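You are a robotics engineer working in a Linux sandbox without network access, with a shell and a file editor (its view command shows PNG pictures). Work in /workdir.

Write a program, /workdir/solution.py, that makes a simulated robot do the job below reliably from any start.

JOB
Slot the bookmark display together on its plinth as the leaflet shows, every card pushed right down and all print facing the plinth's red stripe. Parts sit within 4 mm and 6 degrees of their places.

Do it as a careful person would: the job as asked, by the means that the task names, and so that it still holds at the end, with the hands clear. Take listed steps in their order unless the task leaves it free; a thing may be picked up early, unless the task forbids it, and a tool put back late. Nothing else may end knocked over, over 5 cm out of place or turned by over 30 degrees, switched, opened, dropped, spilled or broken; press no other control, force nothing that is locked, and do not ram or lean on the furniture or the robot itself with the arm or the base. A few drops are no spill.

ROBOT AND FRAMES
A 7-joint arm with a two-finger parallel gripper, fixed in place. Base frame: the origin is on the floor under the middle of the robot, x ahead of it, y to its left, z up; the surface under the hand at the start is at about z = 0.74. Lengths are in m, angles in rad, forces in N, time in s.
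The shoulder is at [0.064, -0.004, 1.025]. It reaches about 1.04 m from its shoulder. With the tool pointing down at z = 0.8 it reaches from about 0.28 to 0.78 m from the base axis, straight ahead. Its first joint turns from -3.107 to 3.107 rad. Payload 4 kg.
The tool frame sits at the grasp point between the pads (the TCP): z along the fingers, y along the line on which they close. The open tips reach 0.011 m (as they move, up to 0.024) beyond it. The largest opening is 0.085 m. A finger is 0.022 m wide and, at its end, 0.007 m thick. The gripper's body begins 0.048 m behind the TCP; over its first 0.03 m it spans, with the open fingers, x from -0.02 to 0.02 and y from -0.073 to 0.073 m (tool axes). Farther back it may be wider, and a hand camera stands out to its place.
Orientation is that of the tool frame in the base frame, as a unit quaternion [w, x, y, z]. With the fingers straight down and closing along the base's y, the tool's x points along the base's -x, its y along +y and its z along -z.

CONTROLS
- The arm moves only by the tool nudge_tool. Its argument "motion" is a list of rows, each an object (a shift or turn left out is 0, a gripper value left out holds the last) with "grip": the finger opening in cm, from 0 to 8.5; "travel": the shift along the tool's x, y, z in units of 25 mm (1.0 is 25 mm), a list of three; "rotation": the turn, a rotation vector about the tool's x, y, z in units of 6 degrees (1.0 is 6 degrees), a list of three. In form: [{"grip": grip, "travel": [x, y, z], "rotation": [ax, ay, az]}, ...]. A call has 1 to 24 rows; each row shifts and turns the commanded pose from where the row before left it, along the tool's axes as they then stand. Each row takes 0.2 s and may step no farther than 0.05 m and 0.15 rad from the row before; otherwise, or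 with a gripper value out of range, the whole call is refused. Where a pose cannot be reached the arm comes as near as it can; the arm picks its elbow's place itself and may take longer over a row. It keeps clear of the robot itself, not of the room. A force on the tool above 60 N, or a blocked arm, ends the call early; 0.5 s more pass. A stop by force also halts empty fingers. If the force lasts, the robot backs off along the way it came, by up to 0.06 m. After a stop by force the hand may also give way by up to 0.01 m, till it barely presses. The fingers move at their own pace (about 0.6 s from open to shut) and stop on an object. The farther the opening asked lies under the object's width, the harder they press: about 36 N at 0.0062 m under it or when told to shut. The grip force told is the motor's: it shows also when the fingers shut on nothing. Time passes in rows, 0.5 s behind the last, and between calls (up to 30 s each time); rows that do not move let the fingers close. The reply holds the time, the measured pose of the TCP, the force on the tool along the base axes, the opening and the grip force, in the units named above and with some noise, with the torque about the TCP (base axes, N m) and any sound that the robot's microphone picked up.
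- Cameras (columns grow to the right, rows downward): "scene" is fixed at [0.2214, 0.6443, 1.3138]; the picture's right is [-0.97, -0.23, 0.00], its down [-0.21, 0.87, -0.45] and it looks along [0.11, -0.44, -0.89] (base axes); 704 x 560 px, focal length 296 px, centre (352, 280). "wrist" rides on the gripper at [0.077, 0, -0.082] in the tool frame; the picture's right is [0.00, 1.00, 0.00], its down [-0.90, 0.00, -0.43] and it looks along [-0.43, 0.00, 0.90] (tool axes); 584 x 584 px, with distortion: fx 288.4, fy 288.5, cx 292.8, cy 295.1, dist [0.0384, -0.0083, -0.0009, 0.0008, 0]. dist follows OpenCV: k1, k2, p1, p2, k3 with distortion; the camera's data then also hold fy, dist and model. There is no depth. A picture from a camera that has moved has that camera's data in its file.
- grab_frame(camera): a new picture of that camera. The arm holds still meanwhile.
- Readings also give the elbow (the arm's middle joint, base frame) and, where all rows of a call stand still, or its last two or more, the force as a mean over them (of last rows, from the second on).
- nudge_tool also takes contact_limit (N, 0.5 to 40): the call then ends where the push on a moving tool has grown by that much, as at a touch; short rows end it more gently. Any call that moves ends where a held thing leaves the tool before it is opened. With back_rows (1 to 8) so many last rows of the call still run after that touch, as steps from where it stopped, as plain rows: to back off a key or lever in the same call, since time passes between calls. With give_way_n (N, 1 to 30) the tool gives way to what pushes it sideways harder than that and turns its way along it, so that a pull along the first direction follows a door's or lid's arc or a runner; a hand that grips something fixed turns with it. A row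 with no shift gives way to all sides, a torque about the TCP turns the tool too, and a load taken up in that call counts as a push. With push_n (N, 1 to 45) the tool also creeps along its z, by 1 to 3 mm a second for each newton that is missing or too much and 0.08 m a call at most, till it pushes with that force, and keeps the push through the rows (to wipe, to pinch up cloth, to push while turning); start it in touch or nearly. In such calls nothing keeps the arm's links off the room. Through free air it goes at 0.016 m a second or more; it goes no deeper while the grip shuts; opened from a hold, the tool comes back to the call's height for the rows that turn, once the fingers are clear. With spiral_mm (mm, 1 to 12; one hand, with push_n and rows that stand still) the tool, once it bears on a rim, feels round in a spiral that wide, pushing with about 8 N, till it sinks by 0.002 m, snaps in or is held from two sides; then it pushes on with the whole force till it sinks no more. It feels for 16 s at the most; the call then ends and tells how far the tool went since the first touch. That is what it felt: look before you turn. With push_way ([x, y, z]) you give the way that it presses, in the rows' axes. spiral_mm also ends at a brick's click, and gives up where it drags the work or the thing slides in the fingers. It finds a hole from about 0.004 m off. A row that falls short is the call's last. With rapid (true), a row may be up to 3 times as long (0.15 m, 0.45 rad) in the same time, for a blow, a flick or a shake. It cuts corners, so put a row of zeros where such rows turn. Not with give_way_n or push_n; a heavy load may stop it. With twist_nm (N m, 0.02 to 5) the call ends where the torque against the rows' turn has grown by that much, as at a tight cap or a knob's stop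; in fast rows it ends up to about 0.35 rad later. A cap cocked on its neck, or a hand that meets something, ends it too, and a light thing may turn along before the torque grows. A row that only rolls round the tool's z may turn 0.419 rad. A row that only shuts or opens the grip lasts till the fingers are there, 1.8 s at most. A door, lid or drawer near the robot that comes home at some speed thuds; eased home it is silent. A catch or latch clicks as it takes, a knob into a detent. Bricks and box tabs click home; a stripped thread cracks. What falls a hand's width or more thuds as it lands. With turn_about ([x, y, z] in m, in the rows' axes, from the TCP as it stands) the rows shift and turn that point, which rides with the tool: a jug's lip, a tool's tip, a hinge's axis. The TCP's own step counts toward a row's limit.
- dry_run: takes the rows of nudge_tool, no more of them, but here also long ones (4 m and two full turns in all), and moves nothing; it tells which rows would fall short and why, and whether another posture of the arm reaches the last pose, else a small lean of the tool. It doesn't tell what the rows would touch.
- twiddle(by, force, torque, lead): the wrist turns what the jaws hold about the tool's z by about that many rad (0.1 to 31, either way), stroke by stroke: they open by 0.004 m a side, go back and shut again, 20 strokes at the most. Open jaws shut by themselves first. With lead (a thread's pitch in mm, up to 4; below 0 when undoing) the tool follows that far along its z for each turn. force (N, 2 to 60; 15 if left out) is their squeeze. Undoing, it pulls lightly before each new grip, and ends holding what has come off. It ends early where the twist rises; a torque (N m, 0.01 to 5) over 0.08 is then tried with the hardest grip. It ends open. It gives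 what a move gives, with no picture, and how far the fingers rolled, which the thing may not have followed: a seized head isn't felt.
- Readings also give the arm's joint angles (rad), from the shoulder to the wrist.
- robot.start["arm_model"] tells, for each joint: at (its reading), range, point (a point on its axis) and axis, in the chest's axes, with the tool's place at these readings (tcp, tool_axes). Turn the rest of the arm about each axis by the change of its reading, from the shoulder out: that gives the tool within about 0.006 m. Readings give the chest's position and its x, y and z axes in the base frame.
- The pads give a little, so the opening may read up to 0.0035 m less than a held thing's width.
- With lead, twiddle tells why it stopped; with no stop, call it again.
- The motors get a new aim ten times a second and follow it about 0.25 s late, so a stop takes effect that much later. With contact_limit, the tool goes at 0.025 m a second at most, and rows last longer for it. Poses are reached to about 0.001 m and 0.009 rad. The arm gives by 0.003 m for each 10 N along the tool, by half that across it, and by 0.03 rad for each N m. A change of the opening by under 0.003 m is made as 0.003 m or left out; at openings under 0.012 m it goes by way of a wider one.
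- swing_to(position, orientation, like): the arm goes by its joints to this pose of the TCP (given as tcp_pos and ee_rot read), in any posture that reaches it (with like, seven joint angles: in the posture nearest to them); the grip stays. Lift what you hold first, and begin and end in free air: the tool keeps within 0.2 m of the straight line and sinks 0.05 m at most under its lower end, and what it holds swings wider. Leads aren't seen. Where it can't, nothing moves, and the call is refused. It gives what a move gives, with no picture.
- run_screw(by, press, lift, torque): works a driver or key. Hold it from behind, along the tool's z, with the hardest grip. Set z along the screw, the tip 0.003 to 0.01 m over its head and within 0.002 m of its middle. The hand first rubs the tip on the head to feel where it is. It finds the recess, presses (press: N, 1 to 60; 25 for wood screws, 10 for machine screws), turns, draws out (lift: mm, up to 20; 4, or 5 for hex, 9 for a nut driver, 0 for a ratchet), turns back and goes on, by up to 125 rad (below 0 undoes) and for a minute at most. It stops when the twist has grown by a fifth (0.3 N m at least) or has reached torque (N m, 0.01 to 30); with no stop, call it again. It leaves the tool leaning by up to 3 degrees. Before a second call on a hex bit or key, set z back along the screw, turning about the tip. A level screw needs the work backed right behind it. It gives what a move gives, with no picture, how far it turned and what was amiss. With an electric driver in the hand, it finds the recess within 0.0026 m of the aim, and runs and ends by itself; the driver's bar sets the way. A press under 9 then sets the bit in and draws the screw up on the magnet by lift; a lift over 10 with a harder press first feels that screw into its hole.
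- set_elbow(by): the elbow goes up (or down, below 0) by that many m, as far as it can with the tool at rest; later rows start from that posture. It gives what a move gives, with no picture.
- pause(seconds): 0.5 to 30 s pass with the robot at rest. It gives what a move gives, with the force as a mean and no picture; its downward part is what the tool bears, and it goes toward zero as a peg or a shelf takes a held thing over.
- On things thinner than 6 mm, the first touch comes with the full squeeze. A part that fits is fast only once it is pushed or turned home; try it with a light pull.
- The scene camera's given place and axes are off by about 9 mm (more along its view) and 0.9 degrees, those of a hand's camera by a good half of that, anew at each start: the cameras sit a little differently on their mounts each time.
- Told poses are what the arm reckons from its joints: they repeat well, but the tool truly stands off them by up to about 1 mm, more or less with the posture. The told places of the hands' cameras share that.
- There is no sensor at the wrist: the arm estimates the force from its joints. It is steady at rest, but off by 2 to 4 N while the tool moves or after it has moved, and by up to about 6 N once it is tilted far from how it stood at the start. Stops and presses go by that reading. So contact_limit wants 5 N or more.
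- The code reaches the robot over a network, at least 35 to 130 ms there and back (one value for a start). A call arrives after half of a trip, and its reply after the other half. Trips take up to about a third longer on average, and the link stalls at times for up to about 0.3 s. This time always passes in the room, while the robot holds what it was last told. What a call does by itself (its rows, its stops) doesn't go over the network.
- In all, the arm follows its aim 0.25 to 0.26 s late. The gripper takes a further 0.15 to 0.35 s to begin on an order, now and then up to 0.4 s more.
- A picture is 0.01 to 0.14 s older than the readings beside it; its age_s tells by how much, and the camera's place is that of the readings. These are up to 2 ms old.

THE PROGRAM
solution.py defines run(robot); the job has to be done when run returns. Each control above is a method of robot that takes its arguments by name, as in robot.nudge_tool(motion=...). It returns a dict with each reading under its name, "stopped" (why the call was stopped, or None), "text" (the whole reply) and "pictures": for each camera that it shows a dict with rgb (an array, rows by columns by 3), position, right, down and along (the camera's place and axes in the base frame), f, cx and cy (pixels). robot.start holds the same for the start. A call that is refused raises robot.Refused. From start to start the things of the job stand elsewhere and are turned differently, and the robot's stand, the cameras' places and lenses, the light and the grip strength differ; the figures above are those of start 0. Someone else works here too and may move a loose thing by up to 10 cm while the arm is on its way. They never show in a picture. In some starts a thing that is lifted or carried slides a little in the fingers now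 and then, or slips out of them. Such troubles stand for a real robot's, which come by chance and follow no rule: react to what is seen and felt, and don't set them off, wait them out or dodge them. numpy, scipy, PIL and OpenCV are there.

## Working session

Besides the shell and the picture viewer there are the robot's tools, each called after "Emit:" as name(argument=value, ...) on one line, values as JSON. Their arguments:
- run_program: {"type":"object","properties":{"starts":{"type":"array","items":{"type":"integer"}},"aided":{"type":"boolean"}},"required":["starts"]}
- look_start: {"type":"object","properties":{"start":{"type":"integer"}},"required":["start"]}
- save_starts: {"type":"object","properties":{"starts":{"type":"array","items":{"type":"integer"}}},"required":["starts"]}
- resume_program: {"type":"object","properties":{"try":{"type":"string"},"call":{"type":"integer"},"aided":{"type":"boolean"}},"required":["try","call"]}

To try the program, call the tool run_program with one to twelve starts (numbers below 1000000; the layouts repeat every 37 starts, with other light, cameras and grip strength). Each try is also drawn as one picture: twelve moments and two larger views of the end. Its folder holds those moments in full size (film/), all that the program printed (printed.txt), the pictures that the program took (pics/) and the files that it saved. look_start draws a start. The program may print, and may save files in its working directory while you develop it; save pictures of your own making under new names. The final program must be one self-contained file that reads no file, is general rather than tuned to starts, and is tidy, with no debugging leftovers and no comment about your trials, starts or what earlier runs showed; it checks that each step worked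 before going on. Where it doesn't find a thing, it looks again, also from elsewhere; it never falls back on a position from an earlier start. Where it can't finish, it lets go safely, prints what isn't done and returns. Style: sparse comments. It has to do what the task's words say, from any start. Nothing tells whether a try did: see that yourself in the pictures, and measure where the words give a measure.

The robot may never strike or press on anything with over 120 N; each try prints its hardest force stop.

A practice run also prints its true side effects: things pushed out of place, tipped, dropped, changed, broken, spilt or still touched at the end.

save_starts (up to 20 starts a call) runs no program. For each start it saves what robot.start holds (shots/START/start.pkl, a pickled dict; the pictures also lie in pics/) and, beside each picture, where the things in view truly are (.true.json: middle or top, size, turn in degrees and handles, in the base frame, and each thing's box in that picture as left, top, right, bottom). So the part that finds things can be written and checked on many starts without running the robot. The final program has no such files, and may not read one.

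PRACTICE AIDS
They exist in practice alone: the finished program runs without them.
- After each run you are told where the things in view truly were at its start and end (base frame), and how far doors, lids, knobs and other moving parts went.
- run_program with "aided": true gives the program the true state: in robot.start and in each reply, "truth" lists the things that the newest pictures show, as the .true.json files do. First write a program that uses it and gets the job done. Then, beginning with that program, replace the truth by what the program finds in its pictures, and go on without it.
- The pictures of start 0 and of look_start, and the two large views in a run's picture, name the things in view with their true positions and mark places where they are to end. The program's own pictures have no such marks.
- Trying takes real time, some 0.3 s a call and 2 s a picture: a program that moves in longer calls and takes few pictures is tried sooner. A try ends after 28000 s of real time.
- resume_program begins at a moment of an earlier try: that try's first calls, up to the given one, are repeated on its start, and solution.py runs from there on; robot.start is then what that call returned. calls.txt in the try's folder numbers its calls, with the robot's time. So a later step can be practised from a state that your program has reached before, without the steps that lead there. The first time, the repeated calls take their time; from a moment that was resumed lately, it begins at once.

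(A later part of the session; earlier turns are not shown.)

View /tmp/m67.png

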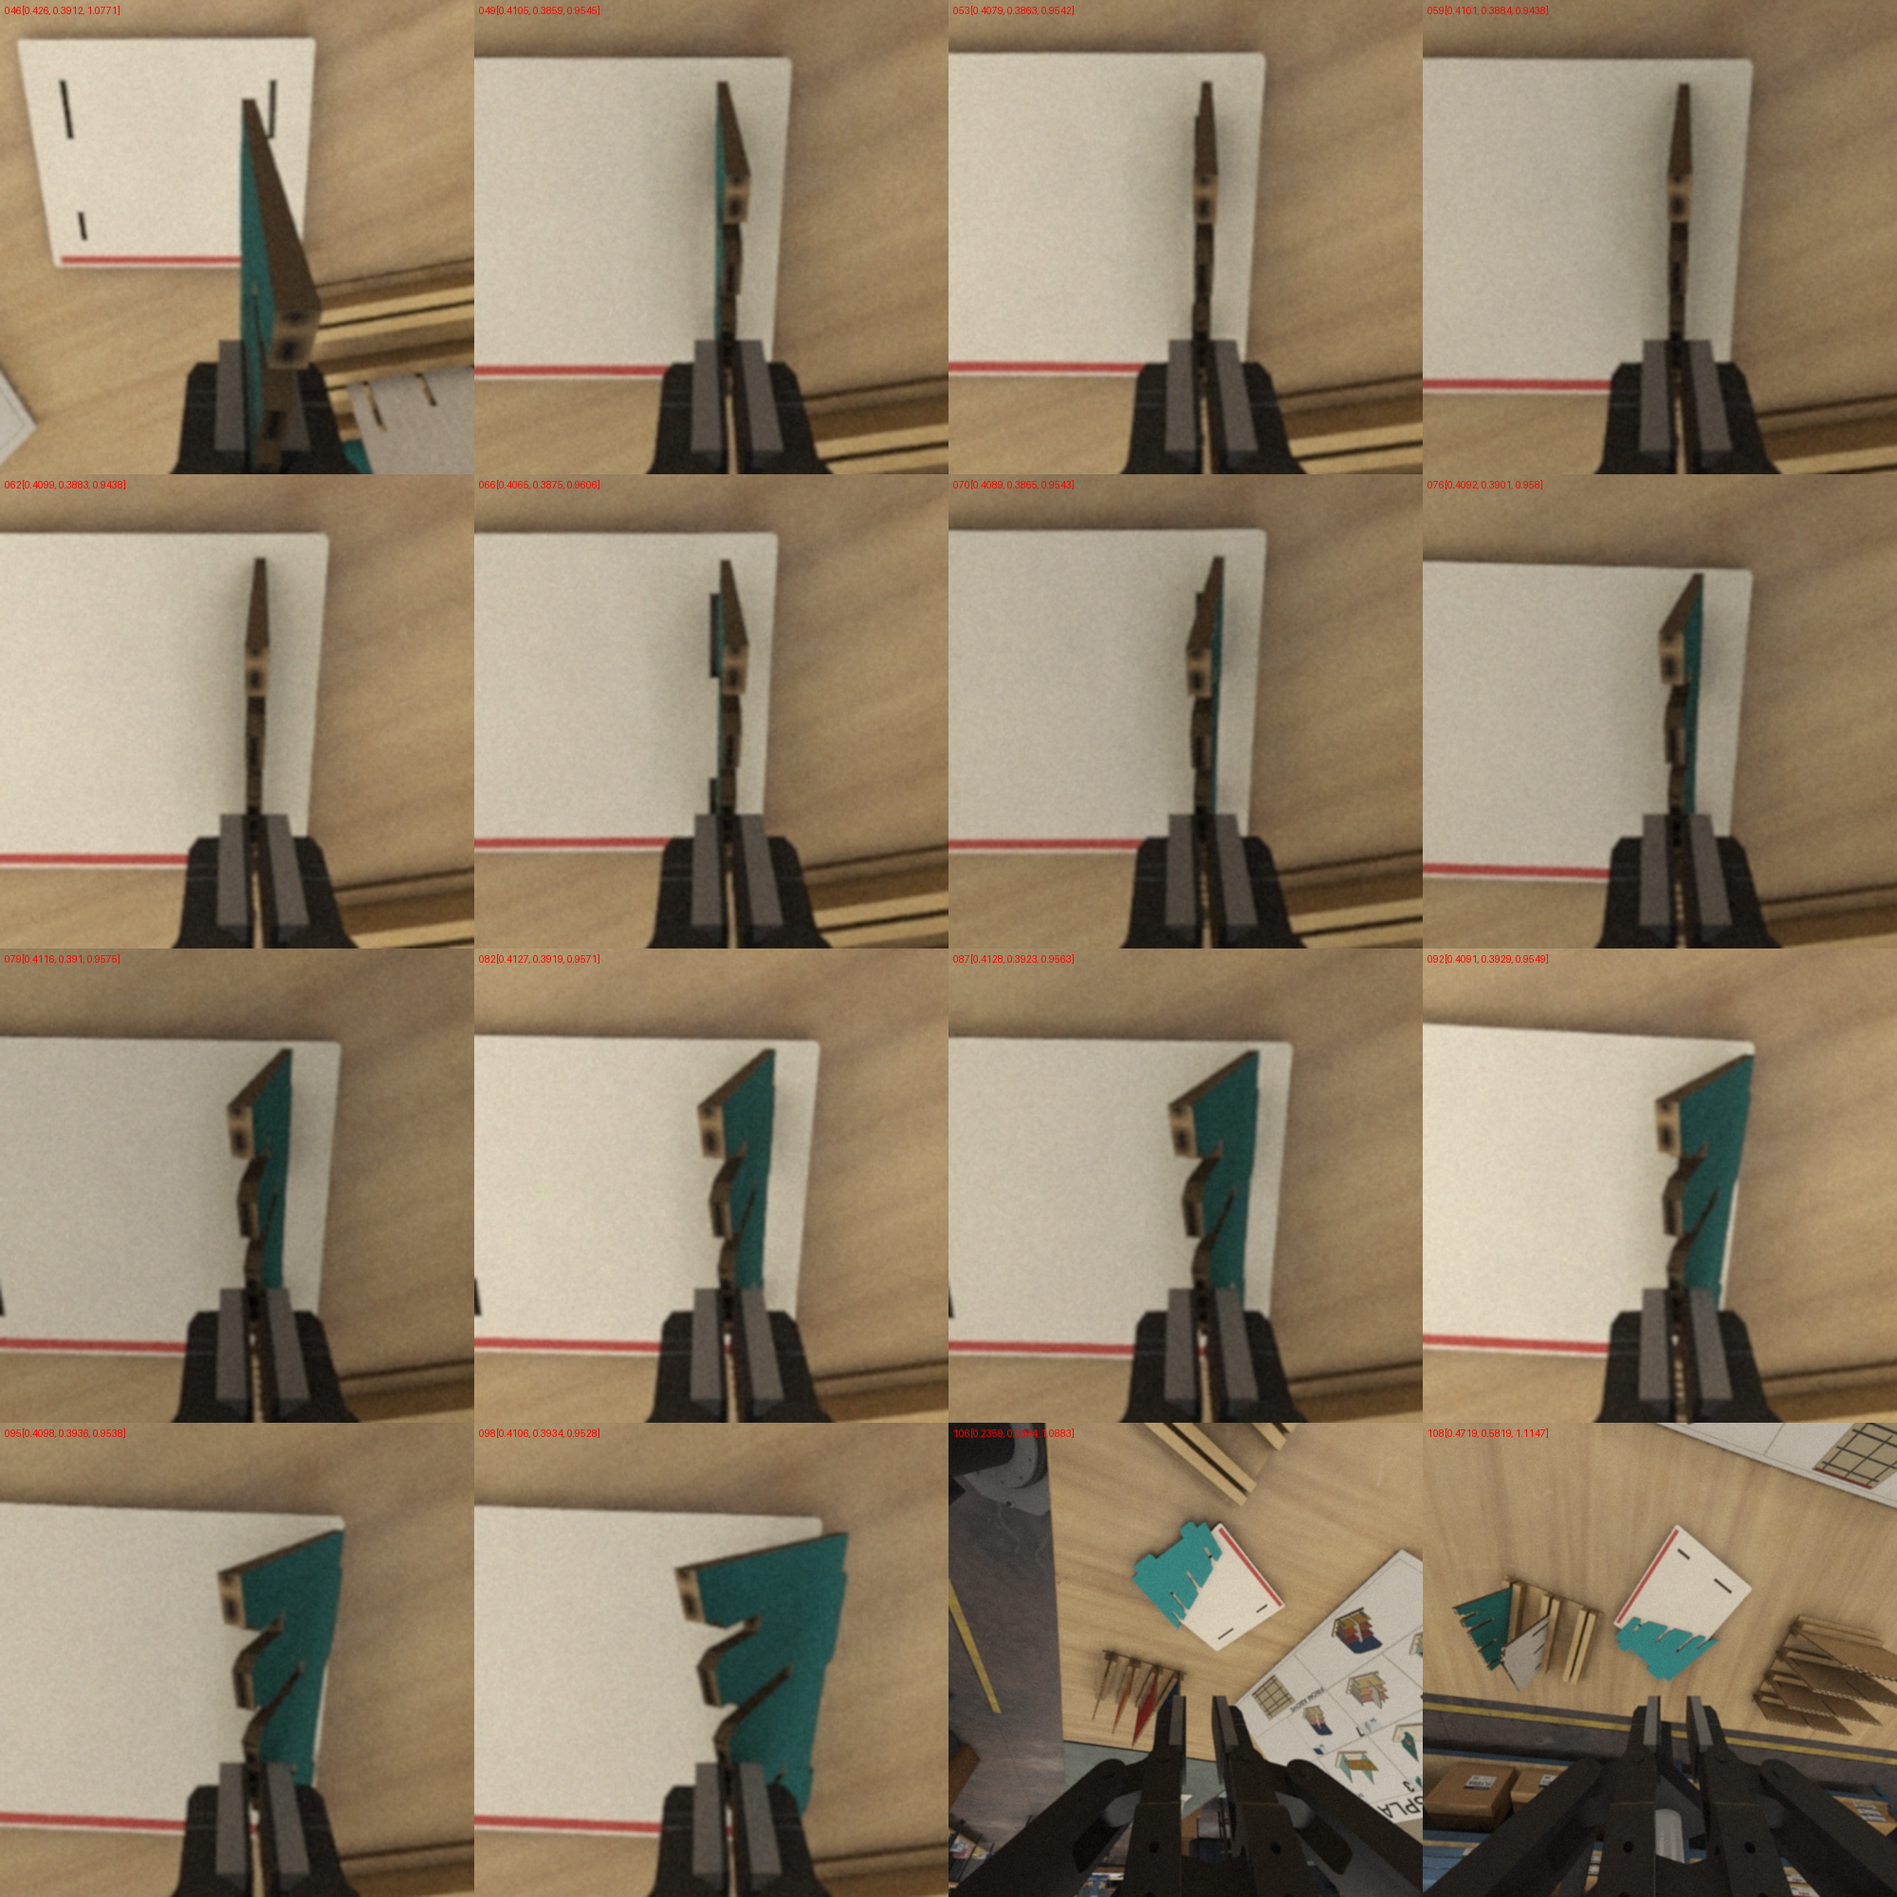

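```bash
cd /workdir && sed -n 140,175p src/d_find.py; cat src/b_view.py; cat src/c_arm.py
```

```text
    def update(self, view):
        grey = self.grey(view)

        def merits(slides):
            return self.patterns(view, grey, slides) @ self.pattern - 0.012 * np.log1p((slides / self.LIKELY) ** 2).sum(1)

        def grid(spans, counts):
            return np.stack(np.meshgrid(*map(np.linspace, -spans, spans, counts)), -1).reshape(-1, 4)

        slides = grid(np.array([1.5 * MM, 0, 0.024, 8 * DEG]), (5, 1, 61, 21)) + (0, 0, 0.015, 0)
        slides = np.vstack([self.slide, slides[np.argsort(-merits(slides) - 0.25 * self.tips(view, slides))[:12]]])
        for size in (1, 1, 0.5, 0.5, 0.25, 0.25, 0.12):
            near = slides[:, None] + grid(size * np.array([0.5 * MM, 0.4 * MM, 0.5 * MM, 0.5 * DEG]), (3, 3, 3, 3))
            slides = near[np.arange(len(slides)), merits(near.reshape(-1, 4)).reshape(len(slides), -1).argmax(1)]
        self.slide = slides[np.argmax(merits(slides) + 0.25 * self.tips(view, slides))]
        self.match = self.patterns(view, grey, self.slide[None])[0] @ self.pattern
        self.card = pose(self.slide[:3] * (1, 0, 1), (0, self.slide[3], 0)) @ self.first


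class View:
    """A picture and its camera. `mount` is how the true camera sits against the told one."""

    def __init__(self, picture, tool_in_camera=None, opening=0.0):
        self.rgb = np.asarray(picture["rgb"], np.float32)
        self.focal = np.array([picture["f"], picture.get("fy", picture["f"])])
        self.centre = np.array([picture["cx"], picture["cy"]])
        self.dist = picture.get("dist", (0, 0, 0, 0, 0))
        self.told = pose(picture["position"])
        left, _, right = np.linalg.svd(np.column_stack([picture[key] for key in ("right", "down", "along")]))
        self.told[:3, :3] = left @ right
        self.tool = None if tool_in_camera is None else self.told @ tool_in_camera
        self.opening = opening
        self.mount = np.eye(4)

    @property
    def camera(self):
        return self.told @ self.mount

    def pixels(self, local):
        xy = local[..., :2] / np.maximum(local[..., 2:], 1e-3)
        x, y = np.clip(xy[..., 0], -1.8, 1.8), np.clip(xy[..., 1], -1.8, 1.8)
        k1, k2, p1, p2, k3 = self.dist
        r2 = x * x + y * y
        gain = 1 + r2 * (k1 + r2 * (k2 + r2 * k3))
        bent = np.stack([x * gain + 2 * p1 * x * y + p2 * (r2 + 2 * x * x),
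                         y * gain + p1 * (r2 + 2 * y * y) + 2 * p2 * x * y], -1)
        return bent * self.focal + self.centre

    def project(self, points):
        return self.pixels(apply(inv(self.camera), points))

    def in_frame(self, uv, margin=4):
        size = np.array(self.rgb.shape[1::-1])
        return ((uv > margin) & (uv < size - 1 - margin)).all(-1)

    def behind_hand(self, points):
        """Whether the fingers or their links may hide the points."""
        if self.tool is None:
            return np.zeros(points.shape[:-1], bool)
        eye = apply(inv(self.tool), self.camera[:3, 3])
        rays = apply(inv(self.tool), points) - eye
        hidden = np.zeros(points.shape[:-1], bool)
        gap = self.opening / 2
        for x in (0.013, 0.0, -0.013):
            t = (x - eye[0]) / np.minimum(rays[..., 0], -1e-6)
            y, z = np.abs(eye[1] + t * rays[..., 1]), eye[2] + t * rays[..., 2]
            width = gap + np.interp(z, (-0.045, -0.012, -0.008, 0.023), (0.07, 0.035, 0.018, 0.018))
            hidden |= (t < 1) & (z < 0.024) & (y < width)
        return hidden

    def sees(self, points, solids=()):
        """Which points are in plain view; solids are (kind, pose) pairs."""
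        seen = self.in_frame(self.project(points)) & ~self.behind_hand(points)
        for kind, T in solids:
            if kind in SLABS:
                back = inv(T)
                seen[seen] = ~SLABS[kind].blocks(apply(back, points[seen]), apply(back, self.camera[:3, 3]))
        return seen


def sample(image, uv, how=cv2.INTER_LINEAR):
    grid = np.asarray(uv, np.float32).reshape(len(uv), -1, 2)
    return cv2.remap(image, grid, None, how).reshape(uv.shape[:-1] + image.shape[2:])


class Trace:
    """The edges of one body that a view shows, with the picture's contrast across each.

    `place(values)` gives the body's pose in the camera's frame for the values under fit."""

    STEP = 0.25

    def __init__(self, view, edges, place, values, solids, reach):
        self.view, self.place, self.values = view, place, values
        T = place(values)
        to_eye = unit(inv(T)[:3, 3] - edges.points)
        facing = np.maximum((to_eye * edges.first).sum(1), (to_eye * edges.second).sum(1)) > 0.03
        keep = facing & view.sees(apply(view.camera @ T, edges.points), solids)
        self.points = edges.points[keep]
        self.uv = view.pixels(apply(T, self.points))
        along = unit(view.pixels(apply(T, self.points + 1e-4 * edges.ways[keep])) - self.uv)
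        self.across = along[:, ::-1] * (1, -1)
        self.offsets = np.arange(-reach - 2, reach + 2.01, self.STEP)
        self.contrast = np.zeros((len(self.points), len(self.offsets)))
        if not keep.any():
            return
        if edges.darker is not None:
            darker = view.pixels(apply(T, self.points + 1e-4 * edges.darker[keep])) - self.uv
            self.across *= np.sign((self.across * darker).sum(1))[:, None]
        line = self.uv[:, None] + self.offsets[:, None] * self.across[:, None]
        profile = sum(sample(view.rgb, line + k * along[:, None], cv2.INTER_CUBIC) for k in (-1, 0, 1)) / 3
        slope = gaussian_filter1d(profile, 0.7 / self.STEP, axis=1, order=1) / self.STEP
        level = gaussian_filter1d(profile.mean(2), 1.5 / self.STEP, axis=1) + 25
        if edges.darker is None:
            self.contrast = np.linalg.norm(slope, axis=2) / np.sqrt(3) / level
        else:
            self.contrast = np.maximum(-slope[..., 2], 0) / level / 2

    def shift(self, values):
        """How far across its edge each point moves when the values change."""
        return ((self.view.pixels(apply(self.place(values), self.points)) - self.uv) * self.across).sum(1)

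    def slopes(self):
        return np.column_stack([self.shift(self.values + 1e-6 * step) * 1e6 for step in np.eye(len(self.values))])

    def peaks(self, reach):
        """The offset of the clearest edge near each point, and whether there is one."""
        c = self.contrast
        top = (c[:, 1:-1] >= c[:, :-2]) & (c[:, 1:-1] > c[:, 2:]) & (np.abs(self.offsets[1:-1]) <= reach)
        merit = np.where(top, np.minimum(c[:, 1:-1], 0.12) * (1 - 0.5 * np.abs(self.offsets[1:-1]) / reach), 0)
        row, i = np.arange(len(c)), merit.argmax(1) + 1
        before, at, after = c[row, i - 1], c[row, i], c[row, i + 1]
        fine = 0.5 * (before - after) / np.minimum(before - 2 * at + after, -1e-9)
        return self.offsets[i] + self.STEP * np.clip(fine, -1, 1), top[row, i - 1] & (at > 0.025)


def scan(traces, spans):
    """The change of the values, within the spans, that lays the most edges on the pictures' contrast."""
    contrast = np.concatenate([trace.contrast for trace in traces])
    every = len(contrast) // 600 + 1
    merit = np.float32(contrast / (contrast + 0.06))[::every]
    slopes = np.float32(np.concatenate([trace.slopes() for trace in traces])[::every] * spans)
    random = np.random.default_rng(0)

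    def totals(trials, blur):
        table = gaussian_filter1d(merit, blur / Trace.STEP, axis=1)
        table[:, [0, -1]] = 0.15
        at = np.clip((np.float32(trials) @ slopes.T - traces[0].offsets[0]) / Trace.STEP + 0.5, 0, table.shape[1] - 1)
        return table[np.arange(len(table)), at.astype(int)].sum(-1)

    best = random.uniform(-1, 1, (6000, len(spans)))
    best = best[np.argsort(-totals(best, 2))[:40]]
    for size in (3, 2, 1.5, 1, 0.7, 0.5):
        shape = np.linalg.cholesky(np.linalg.inv(slopes.T @ slopes / max(len(slopes), 1) / size ** 2 + 9 * np.eye(len(spans))))
        steps = random.normal(0, 0.5, (40, len(spans))) @ shape.T
        trials = np.clip(best[:, None] + np.vstack([0 * spans, steps]), -1, 1)
        total = totals(trials, max(0.5 * size, 0.5))
        best = trials[np.arange(len(best)), total.argmax(1)]
    return best[total.max(1).argmax()] * spans


def put(T, parts):
    """Parts, as (kind, pose) pairs, taken from the frame T to the frame that T stands in."""
    return [(kind, T @ local) for kind, local in parts]


class Fit:
    """The pose of a body, made of parts, that lays its edges on those in the views.

    `spans` is how far to scan from the guess and `spread` how far from it the body is likely to be,
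    each along and about the body's axes. `share` of the `count` edge points in view were found."""

    def __init__(self, views, parts, guess, spans, spread, others=()):
        def placer(view, local):
            start = inv(view.camera) @ guess
            return lambda values: start @ pose(values[:3], values[3:]) @ local

        def traces_at(values, reach):
            solids = put(guess @ pose(values[:3], values[3:]), parts) + list(others)
            return [Trace(view, EDGES[kind], placer(view, local), values, solids, reach)
                    for view in views for kind, local in parts if kind in EDGES]

        values = np.zeros(6)
        if np.any(spans):
            scale = max(view.focal[0] / np.linalg.norm(view.camera[:3, 3] - guess[:3, 3]) for view in views)
            values = scan(traces_at(values, scale * (1.5 * max(spans[:3]) + 0.1 * max(spans[3:]))), np.array(spans))
        for reach in (3, 2, 1.5):
            traces = traces_at(values, reach)
            offsets, found = (np.concatenate(column) for column in zip(*(trace.peaks(reach) for trace in traces)))
            slopes = np.concatenate([trace.slopes() for trace in traces])
            change = np.zeros(6)
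            for _ in range(6):
                weighted = slopes.T * found / (1 + ((offsets - slopes @ change) / (0.3 * reach)) ** 2)
                change = np.linalg.solve(weighted @ slopes + np.diag(np.power(spread, -2.0)),
                                         weighted @ offsets - values / np.square(spread))
            values = values + change
        self.values, self.pose = values, guess @ pose(values[:3], values[3:])
        self.count = len(found)
        self.share = np.sum(found & (np.abs(offsets - slopes @ change) < 0.9)) / max(self.count, 1)

    def good(self, share=0.7, count=40):
        return self.share >= share and self.count >= count


def fit_standing(views, parts, guess, span, others=()):
    """The fit of a body that stands on the table."""
    return Fit(views, parts, guess, (span, span, 0, 0, 0, span / 0.12), (0.05, 0.05, 0.5 * MM, 1e-4, 1e-4, 0.5), others)


def calibrate(views, seen_at):
    """The hand camera's seat on its mount and the plinth's pose, from where each view seems to show the plinth.

    Also gives the misfit in pixels, which is large if the plinth was moved in between."""
    points = EDGES["plinth"].points[::6]
    shown = [points[view.sees(apply(T, points))] for view, T in zip(views, seen_at)]
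    pixels = [view.project(apply(T, at)) for view, T, at in zip(views, seen_at, shown)]
    start = flat_pose(*seen_at[-1][:2, 3], PLINTH_TOP, yaw_of(seen_at[-1]))

    def poses(v):
        return pose(v[:3], v[3:6]), start @ flat_pose(v[6], v[7], 0, v[8])

    def misses(v):
        mount, plinth = poses(v)
        return np.concatenate([(view.pixels(apply(inv(view.told @ mount) @ plinth, at)) - uv).ravel()
                               for view, at, uv in zip(views, shown, pixels)])

    spread = np.repeat((4 * MM, 0.4 * DEG, 1.0), 3)
    best = least_squares(lambda v: np.r_[misses(v) / 2, v / spread], np.zeros(9), x_scale=0.01).x
    return *poses(best), np.sqrt(np.mean(misses(best) ** 2))


POLE_AZIMUTH = 1.35


def reading_pose(reading):
    w, x, y, z = reading["ee_rot"]
    return pose(reading["tcp_pos"], Rotation.from_quat([x, y, z, w]).as_rotvec())


def pointing_down(at, heading, pitch=0.0):
    """The tool with its x along the heading; a pitch swings the fingers toward that heading."""
    return flat_pose(*at, heading) @ pose(turn=(np.pi, 0, 0)) @ pose(turn=(0, pitch, 0))


def fingertip(opening):
    """How far beyond the TCP the tips reach."""
    return np.sqrt(0.0571 ** 2 - (opening / 2 - 0.0054) ** 2) - 0.0325


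@cache
def hand_spheres(opening):
    """The middles and radii of spheres that stand for the hand, its cameras and the wrist."""
    gap, tip = opening / MM / 2, fingertip(opening) / MM
    finger = [(x, gap + 3.25, tip - z, 3.25) for x in (-7.75, 0, 7.75) for z in (3.25, 10, 17, 25, 34)]
    finger += [(x, gap + 8, tip - z, 4.5) for x in (-3.5, 3.5) for z in (10.5, 19, 28, 36)]
    outer = [(gap + 8, tip - 41), (gap + 26, tip - 51), (56 + gap / 6, -64 - gap / 2)]
    finger += [(x, y, z, 8) for x in (-6, 6) for a, b in zip(outer, outer[1:]) for y, z in np.linspace(a, b, 4)[1:]]
    finger += [(x, y, z, 8) for x in (-13, 13) for y, z in np.linspace((gap + 7, tip - 45), (13, -55), 4)]
    finger += [(0, 45, -80, 20), (60, 25, -165, 32)]
    body = [(80, 0, -100, 32), (0, 0, -90, 42)] + [(0, 0, z, 55) for z in range(-135, -330, -45)]
    spheres = np.vstack([finger, np.multiply(finger, (1, -1, 1, 1)), body]) * MM
    return spheres[:, :3], spheres[:, 3]


def zyz(matrix):
    """Euler angles about z, y and z."""
    return (np.arctan2(matrix[1, 2], matrix[0, 2]), np.arccos(np.clip(matrix[2, 2], -1, 1)),
            np.arctan2(matrix[2, 1], -matrix[2, 0]))


class Arm:
    """Moves the tool to poses in the base frame, keeping count of the pose that the robot aims at."""

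    def __init__(self, robot):
        self.robot = robot
        self.reading = robot.start
        self.aim = self.tool
        self.mount = np.eye(4)
        self.tool_seats = []
        self.emptied_at = None
        self.model = model = robot.start["arm_model"]
        self.chest = np.array(robot.start["chest position"])
        points = np.array(model["point"])
        self.shoulder = self.chest + (points[0][0], points[0][1], points[1][2])
        self.upper, self.fore, self.hand = (np.linalg.norm(a - b) for a, b in (
            (points[3], points[1]), (points[5], points[3]), (model["tcp"], points[5])))
        self.limits = np.array(model["range"])

    @property
    def tool(self):
        return reading_pose(self.reading)

    def azimuth(self, point):
        return np.arctan2(point[1] - self.shoulder[1], point[0] - self.shoulder[0])

    def slack(self, T):
        """How much farther the arm could stretch at this pose."""
        return self.upper + self.fore - np.linalg.norm(apply(T, (0, 0, -self.hand)) - self.shoulder)

    def joints(self, T, swivel=0.0):
        """Joint angles for a pose, with the elbow swung aside from straight up by the swivel."""
        reach = apply(T, (0, 0, -self.hand)) - self.shoulder
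        span = np.clip(np.linalg.norm(reach), 0.15, self.upper + self.fore - 1e-4)
        side = Rotation.from_rotvec(swivel * unit(reach)).apply(unit(np.cross((0, 0, 1), reach)))
        lift = np.arccos((self.upper ** 2 + span ** 2 - self.fore ** 2) / (2 * self.upper * span))
        bend = np.arccos((span ** 2 - self.upper ** 2 - self.fore ** 2) / (2 * self.upper * self.fore))
        upper = Rotation.from_rotvec(-lift * side).apply(unit(reach))
        frame = np.column_stack([np.cross(side, upper), side, upper])
        q1, q2, q3 = zyz(frame)
        if abs(q3) > np.pi / 2:
            q1, q2, q3 = wrap(q1 + np.pi), -q2, wrap(q3 + np.pi)
        q5, q6, q7 = zyz((frame @ pose(turn=(0, bend, 0))[:3, :3]).T @ T[:3, :3])
        return np.array([q1, q2, -q3, bend, -q5, q6, wrap(np.pi - q7)])

    def tool_for(self, joints):
        T, tool = pose(self.chest), pose(self.model["tcp"])
        tool[:3, :3] = np.transpose(self.model["tool_axes"])
        for angle, at, point, axis in zip(joints, self.model["at"], self.model["point"], self.model["axis"]):
            T = T @ pose(point, (angle - at) * unit(np.array(axis))) @ inv(pose(point))
        return T @ tool

    def note(self, reading):
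        """Keeps a reply, and the place where the fingers last came to shut on nothing."""
        if reading["opening"] < 0.002 <= self.reading["opening"]:
            self.emptied_at = reading["tcp_pos"]
        self.reading = reading

    def rows(self, start, end, step):
        turn = turn_of(inv(start) @ end)
        shift = end[:3, 3] - start[:3, 3]
        count = max(1, int(np.ceil(max(np.linalg.norm(shift) / step, np.linalg.norm(turn) / min(0.14, 8 * step)))))
        stops = [shifted(start, shift * i / count) @ pose(turn=turn * i / count) for i in range(count + 1)]
        return [({"travel": ((inv(a) @ b)[:3, 3] / 0.025).tolist(), "rotation": (turn / count / (6 * DEG)).tolist()}, b)
                for a, b in zip(stops, stops[1:])]

    def move(self, *targets, step=0.035, **options):
        """Straight lines through the targets. False if a touch, a lost grip or the arm's reach ended the move."""
        plan = [row for a, b in zip((self.aim,) + targets, targets) for row in self.rows(a, b, step)]
        for first in range(0, len(plan), 24):
            rows, stops = zip(*plan[first:first + 24])
            self.note(self.robot.nudge_tool(motion=list(rows), **options))
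            path, self.aim = (self.aim,) + stops, stops[-1]
            if self.reading["stopped"] or "out of reach" in self.reading["text"]:
                self.aim = self.nearest_on(path) if "row's line" in self.reading["text"] else self.tool
                return False
        return True

    def nearest_on(self, path):
        at = self.tool[:3, 3]
        near = []
        for a, b in zip(path, path[1:]):
            way = b[:3, 3] - a[:3, 3]
            share = np.clip((at - a[:3, 3]) @ way / max(way @ way, 1e-12), -1, 1)
            near.append(shifted(a, share * way) @ pose(turn=max(share, 0) * turn_of(inv(a) @ b)))
        return min(near, key=lambda T: np.linalg.norm(T[:3, 3] - at))

    def posture(self, T):
        """The joint angles for a pose that best keep the joints off their stops and the elbow off the stand's pole."""
        def cost(option):
            swivel, q = option
            near_stops = np.abs(q[3:]) - self.limits[3:, 1] + (0.15, 0.5, 0.2, 0.6)
            excess = np.maximum(np.r_[near_stops, q[0] - POLE_AZIMUTH, 0.4 - q[5]], 0)
            return swivel ** 2 + 6 * excess @ excess + 0.04 * abs(q[6] - self.reading["joint angles"][6])

        return min(((swivel, self.joints(T, swivel)) for swivel in np.arange(-12, 13) * 0.1), key=cost)[1]

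    def can_reach(self, T):
        return self.slack(T) > 0.012 and (np.abs(self.posture(T)) < self.limits[:, 1] - 0.15).all()

    def swing(self, T, like=None):
        """Goes by the joints, which also makes the robot's aim exact again. For free air only."""
        x, y, z, w = Rotation.from_matrix(T[:3, :3]).as_quat()
        like = np.clip(self.posture(T) if like is None else like, *self.limits.T)
        try:
            self.note(self.robot.swing_to(position=T[:3, 3].tolist(), orientation=[w, x, y, z], like=like.tolist()))
        except self.robot.Refused:
            return False
        self.aim = T if np.linalg.norm(self.tool[:3, 3] - T[:3, 3]) < 1.8 * MM else self.tool
        return not self.reading["stopped"]

    def raised(self, T, height):
        return self.within_reach(shifted(T, (0, 0, max(height - T[2, 3], 0))))

    def go(self, T, height):
        """Up to a height, across by the joints (if need be, in stages) and down to the pose."""
        if self.aim[2, 3] < height - 0.005:
            self.move(self.raised(self.aim, height))
        over = self.raised(T, height)
        if not self.swing(over):
            for joints in np.linspace(self.reading["joint angles"], self.posture(over), 6)[1:-1]:
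                self.swing(self.raised(self.tool_for(joints), height), joints)
            if not self.swing(over):
                return self.travel(T, height)
        return T[2, 3] >= height or self.move(self.within_reach(T))

    def within_reach(self, T, pivot=(0, 0, 0)):
        """The pose, with the wrist leaning toward the robot about the pivot as far as it takes to get there."""
        azimuth = self.azimuth(T[:3, 3])
        axis = T[:3, :3].T @ (np.sin(azimuth), -np.cos(azimuth), 0)
        for angle in np.arange(0, 40, 0.5) * DEG:
            lean = T @ pose(pivot, axis * angle) @ inv(pose(pivot))
            if self.slack(lean) >= 7 * MM:
                break
        return lean

    def polar(self, T, roll=0.0):
        """Azimuth, radius, height, heading against the azimuth (the one nearest to the wrist's roll) and tilt."""
        azimuth = self.azimuth(T[:3, 3])
        heading = np.arctan2(T[1, 0] + T[0, 1], T[0, 0] - T[1, 1])
        tilt = turn_of(inv(pointing_down(T[:3, 3], heading)) @ T)
        radius = np.linalg.norm((T[:3, 3] - self.shoulder)[:2])
        return np.r_[azimuth, radius, T[2, 3], roll + wrap(heading - azimuth - roll), tilt]

    def from_polar(self, azimuth, radius, z, heading, *tilt):
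        x, y = self.shoulder[:2] + radius * np.array([np.cos(azimuth), np.sin(azimuth)])
        return self.within_reach(pointing_down((x, y, z), azimuth + heading) @ pose(turn=tilt))

    def travel(self, T, height=0.0):
        """Up to a height, round the base and down to the pose; the wrist never rolls through its stop."""
        here = self.polar(self.aim, self.reading["joint angles"][6])
        there = self.polar(T, self.posture(T)[6])
        up, over = (np.r_[stop[:2], max(stop[2], height), stop[3:]] for stop in (here, there))
        path = []
        for a, b in ((here, up), (up, over), (over, there)):
            count = int(np.ceil(np.max(np.abs(b - a) / (0.05, 0.03, 0.04, 0.09, 0.07, 0.07, 0.07)) - 0.01))
            path += [self.from_polar(*(a + (b - a) * (i + 1) / count)) for i in range(count)]
        return self.move(*path, step=0.048) if path else True

    def feel_down(self, force, spiral_mm):
        way = self.aim[:3, :3].T @ (0, 0, -1)
        self.note(self.robot.nudge_tool(motion=[{}] * 3, push_n=force, push_way=way.tolist(), spiral_mm=spiral_mm))
        self.aim = self.tool

    def grip(self, opening):
        self.note(self.robot.nudge_tool(motion=[{"grip": opening * 100}]))

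    def look(self):
        picture = self.robot.grab_frame(camera="wrist")["pictures"]["wrist"]
        if len(self.tool_seats) < 12:
            seat = inv(View(picture).told) @ self.tool
            self.tool_seats.append(np.r_[seat[:3, 3], turn_of(seat)])
        seat = np.mean(self.tool_seats, 0)
        view = View(picture, pose(seat[:3], seat[3:]), self.reading["opening"])
        view.mount = self.mount
        return view
```

```bash
cd /workdir && cat mk; ls dev; cat dev/t51.py | head -60; cat src/a_geom.py; sed -n 1,88p src/d_find.py
```

```text
#!/bin/bash
cd /workdir; cat src/*.py dev/dbg.py "$@" > solution.py
base.py
cal0.py
cases.json
chk_outline.py
dbg.py
dbg_v1.py
e1.py
e10.py
e11.py
e2.py
e20.py
e21.py
e22.py
e3.py
e4.py
e5.py
e6.py
e7.py
e8.py
e9.py
ed.py
final_054.py
final_094.py
fr.py
from.json
hunt_lines.py
inject.py
k1.py
lay.py
lim.py
log.py
meas.py
modes.txt
off.py
ov.py
res.py
res2.py
sc.py
sh2.py
sl.py
sl2.py
sl3.py
src_v1
src_v2
src_v3
src_v4
src_v5
stands.json
t20.py
t21.py
t22.py
t24.py
t30.py
t31.py
t40.py
t41.py
t42.py
t43.py
t50.py
t51.py
t60.py
t61.py
t70.py
t71.py
t72.py
t80.py
t81.py
t82.py
trk.py
true30.pkl
vis0.py
xlib.py
exec(open('/workdir/dev/t42.py').read().split("if __name__")[0])
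import os
def lost(r):
    """The job with the card as the last seek found it."""
    S=shots(r); job,card,S=state(r,len(S)-1)
    W=[view(s) for s in S if s['tag'].startswith('crossview')][:2]
    job.edge=table_edge(W,job.arm.azimuth(job.plinth.pose[:3,3]))
    vs=[view(s) for s in S if 'look_round' in s['tag']][-3:]+[view(s) for s in S if 'wide_views' in s['tag']][-4:]
    f=f'/tmp/lost_{r}.pkl'
    if not os.path.exists(f):
        job.take_stock(vs); room=job.room(card)
        fit=max((Fit(vs,card.parts,T,(4*MM,)*3+(0.03,)*3,(0.01,)*3+(0.1,)*3,room) for T in hunt(vs,card.kind,room,card.middle,0.08,[card.pose])),key=lambda f:(f.share-.45)*f.count)
        pickle.dump((fit.pose,[b.pose for b in (job.plinth,*job.holders,job.leaflet)]),open(f,'wb'))
    card.pose,B=pickle.load(open(f,'rb'))
    for b,T in zip((job.plinth,*job.holders,job.leaflet),B): b.stand_at(T)
    return job,card
def draw(job,card,way,title):
    im=np.full((420,640,3),255,np.uint8); E=inv(job.edge)
    def px(p): q=apply(E,p); return np.int32(np.c_[320+q[:,0]*620,360-q[:,1]*620])
    cv2.line(im,(0,360),(640,360),(0,0,0))
    for k,T in job.room(card):
        if k in SLABS:
            p=np.vstack([SLABS[k].hull+(0,s*SLABS[k].half,0) for s in(-1,1)]); cv2.polylines(im,[cv2.convexHull(px(apply(T,p)))],True,(90,90,90))
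    cv2.polylines(im,[px(apply(card.pose,card.corners))],True,(0,0,255))
    if way:
        tips=np.array([apply(T,(0,0,fingertip(0))) for T in way]); cv2.polylines(im,[px(tips)],False,(255,0,0),2)
        cv2.polylines(im,[px(apply(card.pose,card.corners)+tips[-1]-tips[0])],True,(0,160,0))
    cv2.putText(im,title,(5,410),0,0.6,(0,0,0),2); return im
if __name__=='__main__':
    ims=[]
    for r in sys.argv[1:]:
        job,card=lost(r); t0=time.time(); way=Slide(job.planner(card)).way(); t1=time.time()-t0
        ims.append(draw(job,card,way,r)); print(r,card.name,way and len(way),f'{t1:.0f}s',way and max(np.degrees(np.arccos(-T[2,2])) for T in way))
        if way:
            n=card.pose[:3,1]*np.sign(card.pose[2,1]); w=apply(card.pose,SLABS[card.kind].weight)
            card.pose=pose(np.r_[apply(way[-1],(0,0,fingertip(0)))[:2],0.742],np.cross(n,(0,0,1)))@shifted(card.pose,-w)
            t0=time.time(); g=job.planner(card).best_grasp()
            print('   grasp',g and (round(g.cost,1),np.degrees(np.arcsin(g.approach[1,2])).round(),job.arm.posture(card.pose@g.approach)),f'{time.time()-t0:.0f}s')
    show(ims,2)
"""Slots the bookmark display together: two sides, three tiers, the divider and the header."""
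from functools import cache, cached_property
from heapq import heappop, heappush
from itertools import islice, product

import cv2
import numpy as np
from scipy.ndimage import gaussian_filter, gaussian_filter1d
from scipy.optimize import least_squares, linprog
from scipy.spatial.transform import Rotation

MM = 0.001
DEG = np.pi / 180
TABLE_Z = 0.74
PLINTH_TOP = TABLE_Z + 0.012
GROOVE_FLOOR = TABLE_Z + 0.006


def pose(at=(0, 0, 0), turn=(0, 0, 0)):
    """A pose as a 4 by 4 matrix, or a stack of them."""
    T = np.zeros(max(np.shape(at)[:-1], np.shape(turn)[:-1]) + (4, 4))
    T[..., :3, :3] = Rotation.from_rotvec(np.array(turn, float)).as_matrix()
    T[..., :3, 3], T[..., 3, 3] = at, 1
    return T


def flat_pose(x, y, z, yaw):
    return pose((x, y, z), (0, 0, yaw))


def inv(T):
    return np.linalg.inv(T)


def apply(T, points):
    """The points under a pose, or under each of a stack of poses."""
    return np.asarray(points) @ T[..., :3, :3].swapaxes(-1, -2) + (T[:3, 3] if T.ndim == 2 else T[:, None, :3, 3])


def turn_of(T):
    return Rotation.from_matrix(T[:3, :3]).as_rotvec()


def yaw_of(T):
    return np.arctan2(T[1, 0], T[0, 0])


def shifted(T, by):
    return pose(by) @ T


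def unit(v):
    return v / np.maximum(np.linalg.norm(v, axis=-1, keepdims=True), 1e-12)


def wrap(angle):
    return (angle + np.pi) % (2 * np.pi) - np.pi


class Slab:
    """An outline in the x-z plane (mm, anticlockwise), thick along y."""

    CELL = 0.25 * MM

    def __init__(self, outline, thickness=4.0):
        self.outline = np.array(outline, float) * MM
        self.corners = np.insert(self.outline, 1, 0, axis=1)
        self.hull = np.insert(cv2.convexHull(np.float32(self.outline))[:, 0], 1, 0, axis=1).astype(float)
        self.middle = (self.hull.min(0) + self.hull.max(0)) / 2
        self.half = thickness * MM / 2
        self.low = self.outline.min(0) - 2 * MM
        self.high = self.outline.max(0) + 2 * MM
        size = np.ceil((self.high - self.low) / self.CELL).astype(int) + 1
        filled = np.zeros(size[::-1], np.uint8)
        cv2.fillPoly(filled, [np.round((self.outline - self.low) / self.CELL).astype(np.int32)], 1)
        self.depth = self.CELL * (cv2.distanceTransform(filled, cv2.DIST_L2, 3)
                                  - cv2.distanceTransform(1 - filled, cv2.DIST_L2, 3))

    @cached_property
    def weight(self):
        """The centre of mass."""
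        return self.face(5 * MM).mean(0)

    def depth_at(self, xz):
        """How far inside the outline the points lie."""
        cell = np.round((np.clip(xz, self.low, self.high) - self.low) / self.CELL).astype(int)
        return self.depth[cell[..., 1], cell[..., 0]]

    def distance(self, points):
        """How far outside the slab the points lie; below zero inside it."""
        xz = points[..., ::2]
        beyond = np.linalg.norm(xz - np.clip(xz, self.low, self.high), axis=-1)
        flat, across = beyond - self.depth_at(xz), np.abs(points[..., 1]) - self.half
        return np.where((flat > 0) & (across > 0), np.hypot(flat, across), np.maximum(flat, across))

    def face(self, step):
        """A grid of points well inside the outline."""
        grid = np.stack(np.meshgrid(*(np.arange(a + 7 * MM, b, step) for a, b in zip(self.low, self.high))), -1)
        return np.insert(grid[self.depth_at(grid) > 3 * MM], 1, 0, axis=1)

    def rim(self, step, inset=0.0):
        """Points along the outline, with their directions."""
        points, ways = [], []
        for a, b in zip(self.outline, np.roll(self.outline, -1, 0)):
            length = np.linalg.norm(b - a) - 2 * inset
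            count = int(round(length / step))
            way = unit(b - a)
            for i in range(count):
                x, z = a + way * (inset + (i + 0.5) * length / count)
                points.append((x, 0, z))
                ways.append((way[0], 0, way[1]))
        return np.array(points), np.array(ways)

    def blocks(self, points, eye):
        """Whether the slab stands between each point and the eye (all in its own frame)."""
        rays = eye - points
        rays[np.abs(rays) < 1e-9] = 1e-9
        skin = 0.3 * MM
        a = (np.array([self.low[0], skin - self.half, self.low[1]]) - points) / rays
        b = (np.array([self.high[0], self.half - skin, self.high[1]]) - points) / rays
        enter = np.maximum(np.minimum(a, b).max(1), 0)
        leave = np.minimum(np.maximum(a, b).min(1), 1)
        crossing = np.flatnonzero(enter < leave)
        t = enter[crossing, None] + (leave - enter)[crossing, None] * np.linspace(0, 1, 32)
        along = points[crossing, None] + t[..., None] * rays[crossing, None]
        blocked = np.zeros(len(points), bool)
        blocked[crossing] = (self.depth_at(along[..., ::2]) > 2 * skin).any(1)
        return blocked


SLOT, FLARE, FLARE_DEPTH = 2.2, 5.2, 4.0
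SIDE_X = 62.0
ROW_Y = (-48.0, -9.0, 29.0, 49.0)
TABS = ((-52.0, -32.0), (16.0, 50.0))
TAB_DEPTH = 11.0


def slot_from_below(x, depth):
    return [(x - FLARE, 0), (x - SLOT, FLARE_DEPTH), (x - SLOT, depth),
            (x + SLOT, depth), (x + SLOT, FLARE_DEPTH), (x + FLARE, 0)]


def slot_from_above(x, lip, floor):
    return [(x + FLARE, lip), (x + SLOT, lip - FLARE_DEPTH), (x + SLOT, floor),
            (x - SLOT, floor), (x - SLOT, lip - FLARE_DEPTH), (x - FLARE, lip)]


def side_outline():
    def top(x):
        return 81.0 + x * 35.0 / 64
    outline = [(-64, 0)]
    for a, b in TABS:
        outline += [(a, 0), (a, 3 - TAB_DEPTH), (a + 3, -TAB_DEPTH), (b - 3, -TAB_DEPTH), (b, 3 - TAB_DEPTH), (b, 0)]
    outline += [(64, 0), (64, top(64))]
    for x, floor in zip(ROW_Y[::-1], (82, 50, 40, 27)):
        outline += [(x + FLARE, top(x + FLARE))] + slot_from_above(x, top(x - FLARE), floor)
    return outline + [(-64, top(-64))]


def cross_outline(slot_depth, top):
    return [(-78, 0)] + slot_from_below(-SIDE_X, slot_depth) + slot_from_below(SIDE_X, slot_depth) + [(78, 0)] + top


def tier_outline(height, slot_depth, floor):
    return cross_outline(slot_depth, [(78, height)] + slot_from_above(0, height, floor) + [(-78, height)])


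def divider_outline():
    slots = [point for x, depth in zip(ROW_Y, (38.5, 55, 71)) for point in slot_from_below(x, depth)]
    return [(-63, 0)] + slots + [(43, 0), (43, 135), (20, 135), (-63, 81)]


def box(x0, x1, z0, z1):
    return [(x0, z0), (x1, z0), (x1, z1), (x0, z1)]


GROOVE = [(-20, -6), (20, -6), (20, 0), (12.3, 0), (12.3, 20), (2.3, 20), (2.3, 0),
          (-2.3, 0), (-2.3, 20), (-12.3, 20), (-12.3, 0), (-20, 0)]
OUTLINES = dict(side=side_outline(), divider=divider_outline(), yellow=tier_outline(69, 26, 38.5),
                orange=tier_outline(93, 39, 55), red=tier_outline(115, 49, 71),
                header=cross_outline(26, [(78, 129), (51, 145), (-51, 145), (-78, 129)]))
PRINTED = ("yellow", "orange", "red", "header")
SLABS = {kind: Slab(outline) for kind, outline in OUTLINES.items()}
SLABS.update(groove=Slab(GROOVE, 140), block=Slab(box(-85, 85, -72, 72), 12), leaflet=Slab(box(-210, 210, 0, 297), 6))


def clearance(solids, points):
    """How far the points are from the nearest solid; solids are (kind, pose) pairs."""
    return np.min([SLABS[kind].distance(apply(inv(T), points)) for kind, T in solids if kind in SLABS], 0)


class Edges:
    """Points on a body's edges; each has a direction and the normals of the two faces that meet there.

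    An edge of a white area also has the way toward its darker side."""

    def __init__(self, points, ways, first, second, darker=None):
        self.points, self.ways = np.array(points, float), np.array(ways, float)
        self.first, self.second = (np.broadcast_to(normal, self.points.shape) for normal in (first, second))
        self.darker = None if darker is None else np.array(darker, float)


def slab_edges(slab, above=-1.0):
    points, ways = slab.rim(2.5 * MM, 0.6 * MM)
    outward = np.cross(ways, (0, -1, 0))
    parts = [(points + (0, sign * slab.half, 0), ways, outward, np.tile((0, sign, 0), (len(points), 1)))
             for sign in (-1, 1)]
    corners = slab.corners
    after = np.cross(unit(np.roll(corners, -1, 0) - corners), (0, -1, 0))
    for y in np.linspace(-1, 1, max(3, int(slab.half / (2 * MM)))) * (slab.half - 1.4 * MM):
        parts.append((corners + (0, y, 0), np.tile((0, 1, 0), (len(corners), 1)), np.roll(after, 1, 0), after))
    columns = [np.concatenate(column) for column in zip(*parts)]
    return Edges(*(column[columns[0][:, 2] > above] for column in columns))


def plinth_edges():
    marks = [(-85, 85, -72, 72, 1, 5), (-80, 80, -69.6, -64, -1, 2)]
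    marks += [(x - SLOT, x + SLOT, a - 0.2, b + 0.2, -1, 1.5) for x in (-SIDE_X, SIDE_X) for a, b in TABS]
    points, ways, darker = [], [], []
    for x0, x1, y0, y1, sign, inset in marks:
        at, way = Slab(box(x0, x1, y0, y1)).rim(2.5 * MM, inset * MM)
        points.append(at[:, [0, 2, 1]])
        ways.append(way[:, [0, 2, 1]])
        darker.append(sign * np.cross(ways[-1], (0, 0, 1)))
    return Edges(np.concatenate(points), np.concatenate(ways), (0, 0, 1), (0, 0, 1), np.concatenate(darker))


EDGES = {kind: slab_edges(SLABS[kind]) for kind in (*OUTLINES, "leaflet")}
EDGES.update(plinth=plinth_edges(), groove=slab_edges(SLABS["groove"], above=0.019))


# Logs of red over green and of blue over green, against the table's, and how far they may stray.
HUES = dict(side=(-0.81, 0.18, 0.2), yellow=(0.13, -0.89, 0.2), orange=(0.49, -0.55, 0.17), red=(0.85, 0.08, 0.2),
            header=(-0.44, 0.52, 0.2), divider=(-0.09, 0.17, 0.07), plinth=(-0.09, 0.17, 0.07), stripe=(0.45, 0.14, 0.2),
            leaflet=(-0.09, 0.2, 0.08), kraft=(0.03, -0.08, 0.15), wood=(0, 0, 0.1))


def likeness(view, hue):
    """How like the hue each pixel is, from 0 to 1. The table is the yellowest large area in view."""
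    logs = np.log(cv2.GaussianBlur(view.rgb, (0, 0), 0.8) + 8)
    chroma = logs[..., ::2] - logs[..., 1:2]
    bright = logs[..., 1] >= min(np.log(70), np.median(logs[..., 1]))
    wood = bright & (np.abs(chroma[..., 1] - np.percentile(chroma[bright, 1], 25)) < 0.08)
    table, level = np.median(chroma[wood], 0), np.median(logs[..., 1][wood])
    *centre, spread = HUES[hue]
    like = np.exp(-0.5 * np.sum((chroma - table - centre) ** 2, 2) / spread ** 2)
    floor = {"divider": -0.65, "plinth": -0.1, "leaflet": -0.4}.get(hue)
    return np.float32(like if floor is None else like * np.clip((logs[..., 1] - level - floor) / 0.2, 0, 1))


def blend(views, likes, points):
    """The mean likeness at the points, over the views that show them."""
    uvs = [view.project(points) for view in views]
    seen = [view.in_frame(uv) & ~view.behind_hand(points) for view, uv in zip(views, uvs)]
    return sum(sample(like, uv) * shown for like, uv, shown in zip(likes, uvs, seen)) / np.maximum(sum(seen), 1)


def table_edge(views, azimuth):
    """The pose of the table's near edge, with x along it and y across the table."""
    across = np.arange(0.15, 0.6, 2 * MM)
    grid = np.stack(np.meshgrid(np.arange(-0.4, 0.4, 0.01), across, TABLE_Z), -1)[:, :, 0]
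    likes = [np.minimum(2 * likeness(view, "wood"), 1) for view in views]
    yaws = azimuth + np.arange(-120, -60, 0.5) * DEG
    wood = np.array([blend(views, likes, apply(flat_pose(0, 0, 0, yaw), grid)).mean(1) for yaw in yaws])
    rise = gaussian_filter1d(wood, 1.5, order=1)
    turn, step = np.unravel_index(rise.argmax(), rise.shape)
    return flat_pose(0, 0, TABLE_Z, yaws[turn]) @ pose((0, across[step], 0))


def marks_of(kind, T):
    """Points that show a part's colour and points just outside of it, as (hue, point, weight)."""
    if kind == "plinth":
        grid = np.array([(x, y, 0) for x in (-94, -76, -40, 0, 40, 76, 94) for y in (-81, -57, -20, 20, 63, 81)]) * MM
        outside = (np.abs(grid[:, :2]) > (0.085, 0.072)).any(1)
        groups = [(kind, grid[~outside], 1), (kind, grid[outside], -1),
                  ("stripe", [(x * MM, -66.8 * MM, 0) for x in range(-70, 71, 20)], 1)]
    elif kind == "leaflet":
        grid = np.array([(x, 0, z) for x in (-225, *range(-195, 196, 65), 225) for z in (-15, 15, 60, 120)]) * MM
        inside = SLABS[kind].distance(grid) < 0
        groups = [(kind, grid[inside], 1), (kind, grid[~inside], -1)]
    else:
        heights = np.arange(0.78, 0.98, 0.012) - T[2, 3]
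        grid = np.array([(x, 0, z) for x in np.arange(-7, 8) * 0.012 for z in heights])
        depth = SLABS[kind].depth_at(grid[:, ::2])
        outside = np.array([cv2.pointPolygonTest(cv2.convexHull(np.float32(OUTLINES[kind])), (x / MM, z / MM), True)
                            for x, _, z in grid])
        groups = [(kind, grid[(depth > 4 * MM) & (outside < 22)], 1), (kind, grid[(outside < -3) & (outside > -15)], -1)]
    trust = 0.25 if kind == "divider" else 1
    return [(hue, point, trust * sign / len(points)) for hue, points, sign in groups for point in apply(T, points)]


def search(views, parts, height, centre, radius, count=4):
    """The likeliest poses, by colour, of a body that stands upright within the radius of the centre."""
    cell, pad = 5 * MM, 50
    half = int(radius / cell)
    axis = np.arange(-half - pad, half + pad + 1) * cell
    floor = np.stack(np.meshgrid(axis + centre[0], axis + centre[1], 0, indexing="ij"), -1)[:, :, 0]
    marks = [mark for kind, T in put(pose((0, 0, height)), parts) if kind in HUES for mark in marks_of(kind, T)]
    likes = {hue: [likeness(view, hue) for view in views] for hue in {mark[0] for mark in marks}}
    layers = {(hue, level): np.float32(blend(views, likes[hue], floor + (0, 0, level * MM)))
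              for hue, level in {(hue, round(point[2] / MM)) for hue, point, _ in marks}}
    yaws = np.arange(0, 360, 3) * DEG
    size = 2 * half + 1
    scores = np.zeros((len(yaws), size, size), np.float32)
    for score, yaw in zip(scores, yaws):
        turned = apply(flat_pose(0, 0, 0, yaw), [point for _, point, _ in marks])
        for (hue, point, weight), (i, j) in zip(marks, np.round(turned[:, :2] / cell).astype(int) + pad):
            score += np.float32(weight) * layers[hue, round(point[2] / MM)][i:i + size, j:j + size]
    poses = []
    for _ in range(count):
        k, i, j = np.unravel_index(scores.argmax(), scores.shape)
        poses.append(flat_pose(*floor[i + pad, j + pad, :2], height, yaws[k]))
        scores[np.abs(wrap(yaws - yaws[k])) < 10 * DEG, max(i - 3, 0):i + 4, max(j - 3, 0):j + 4] = -1
    return poses


class Hold:
```

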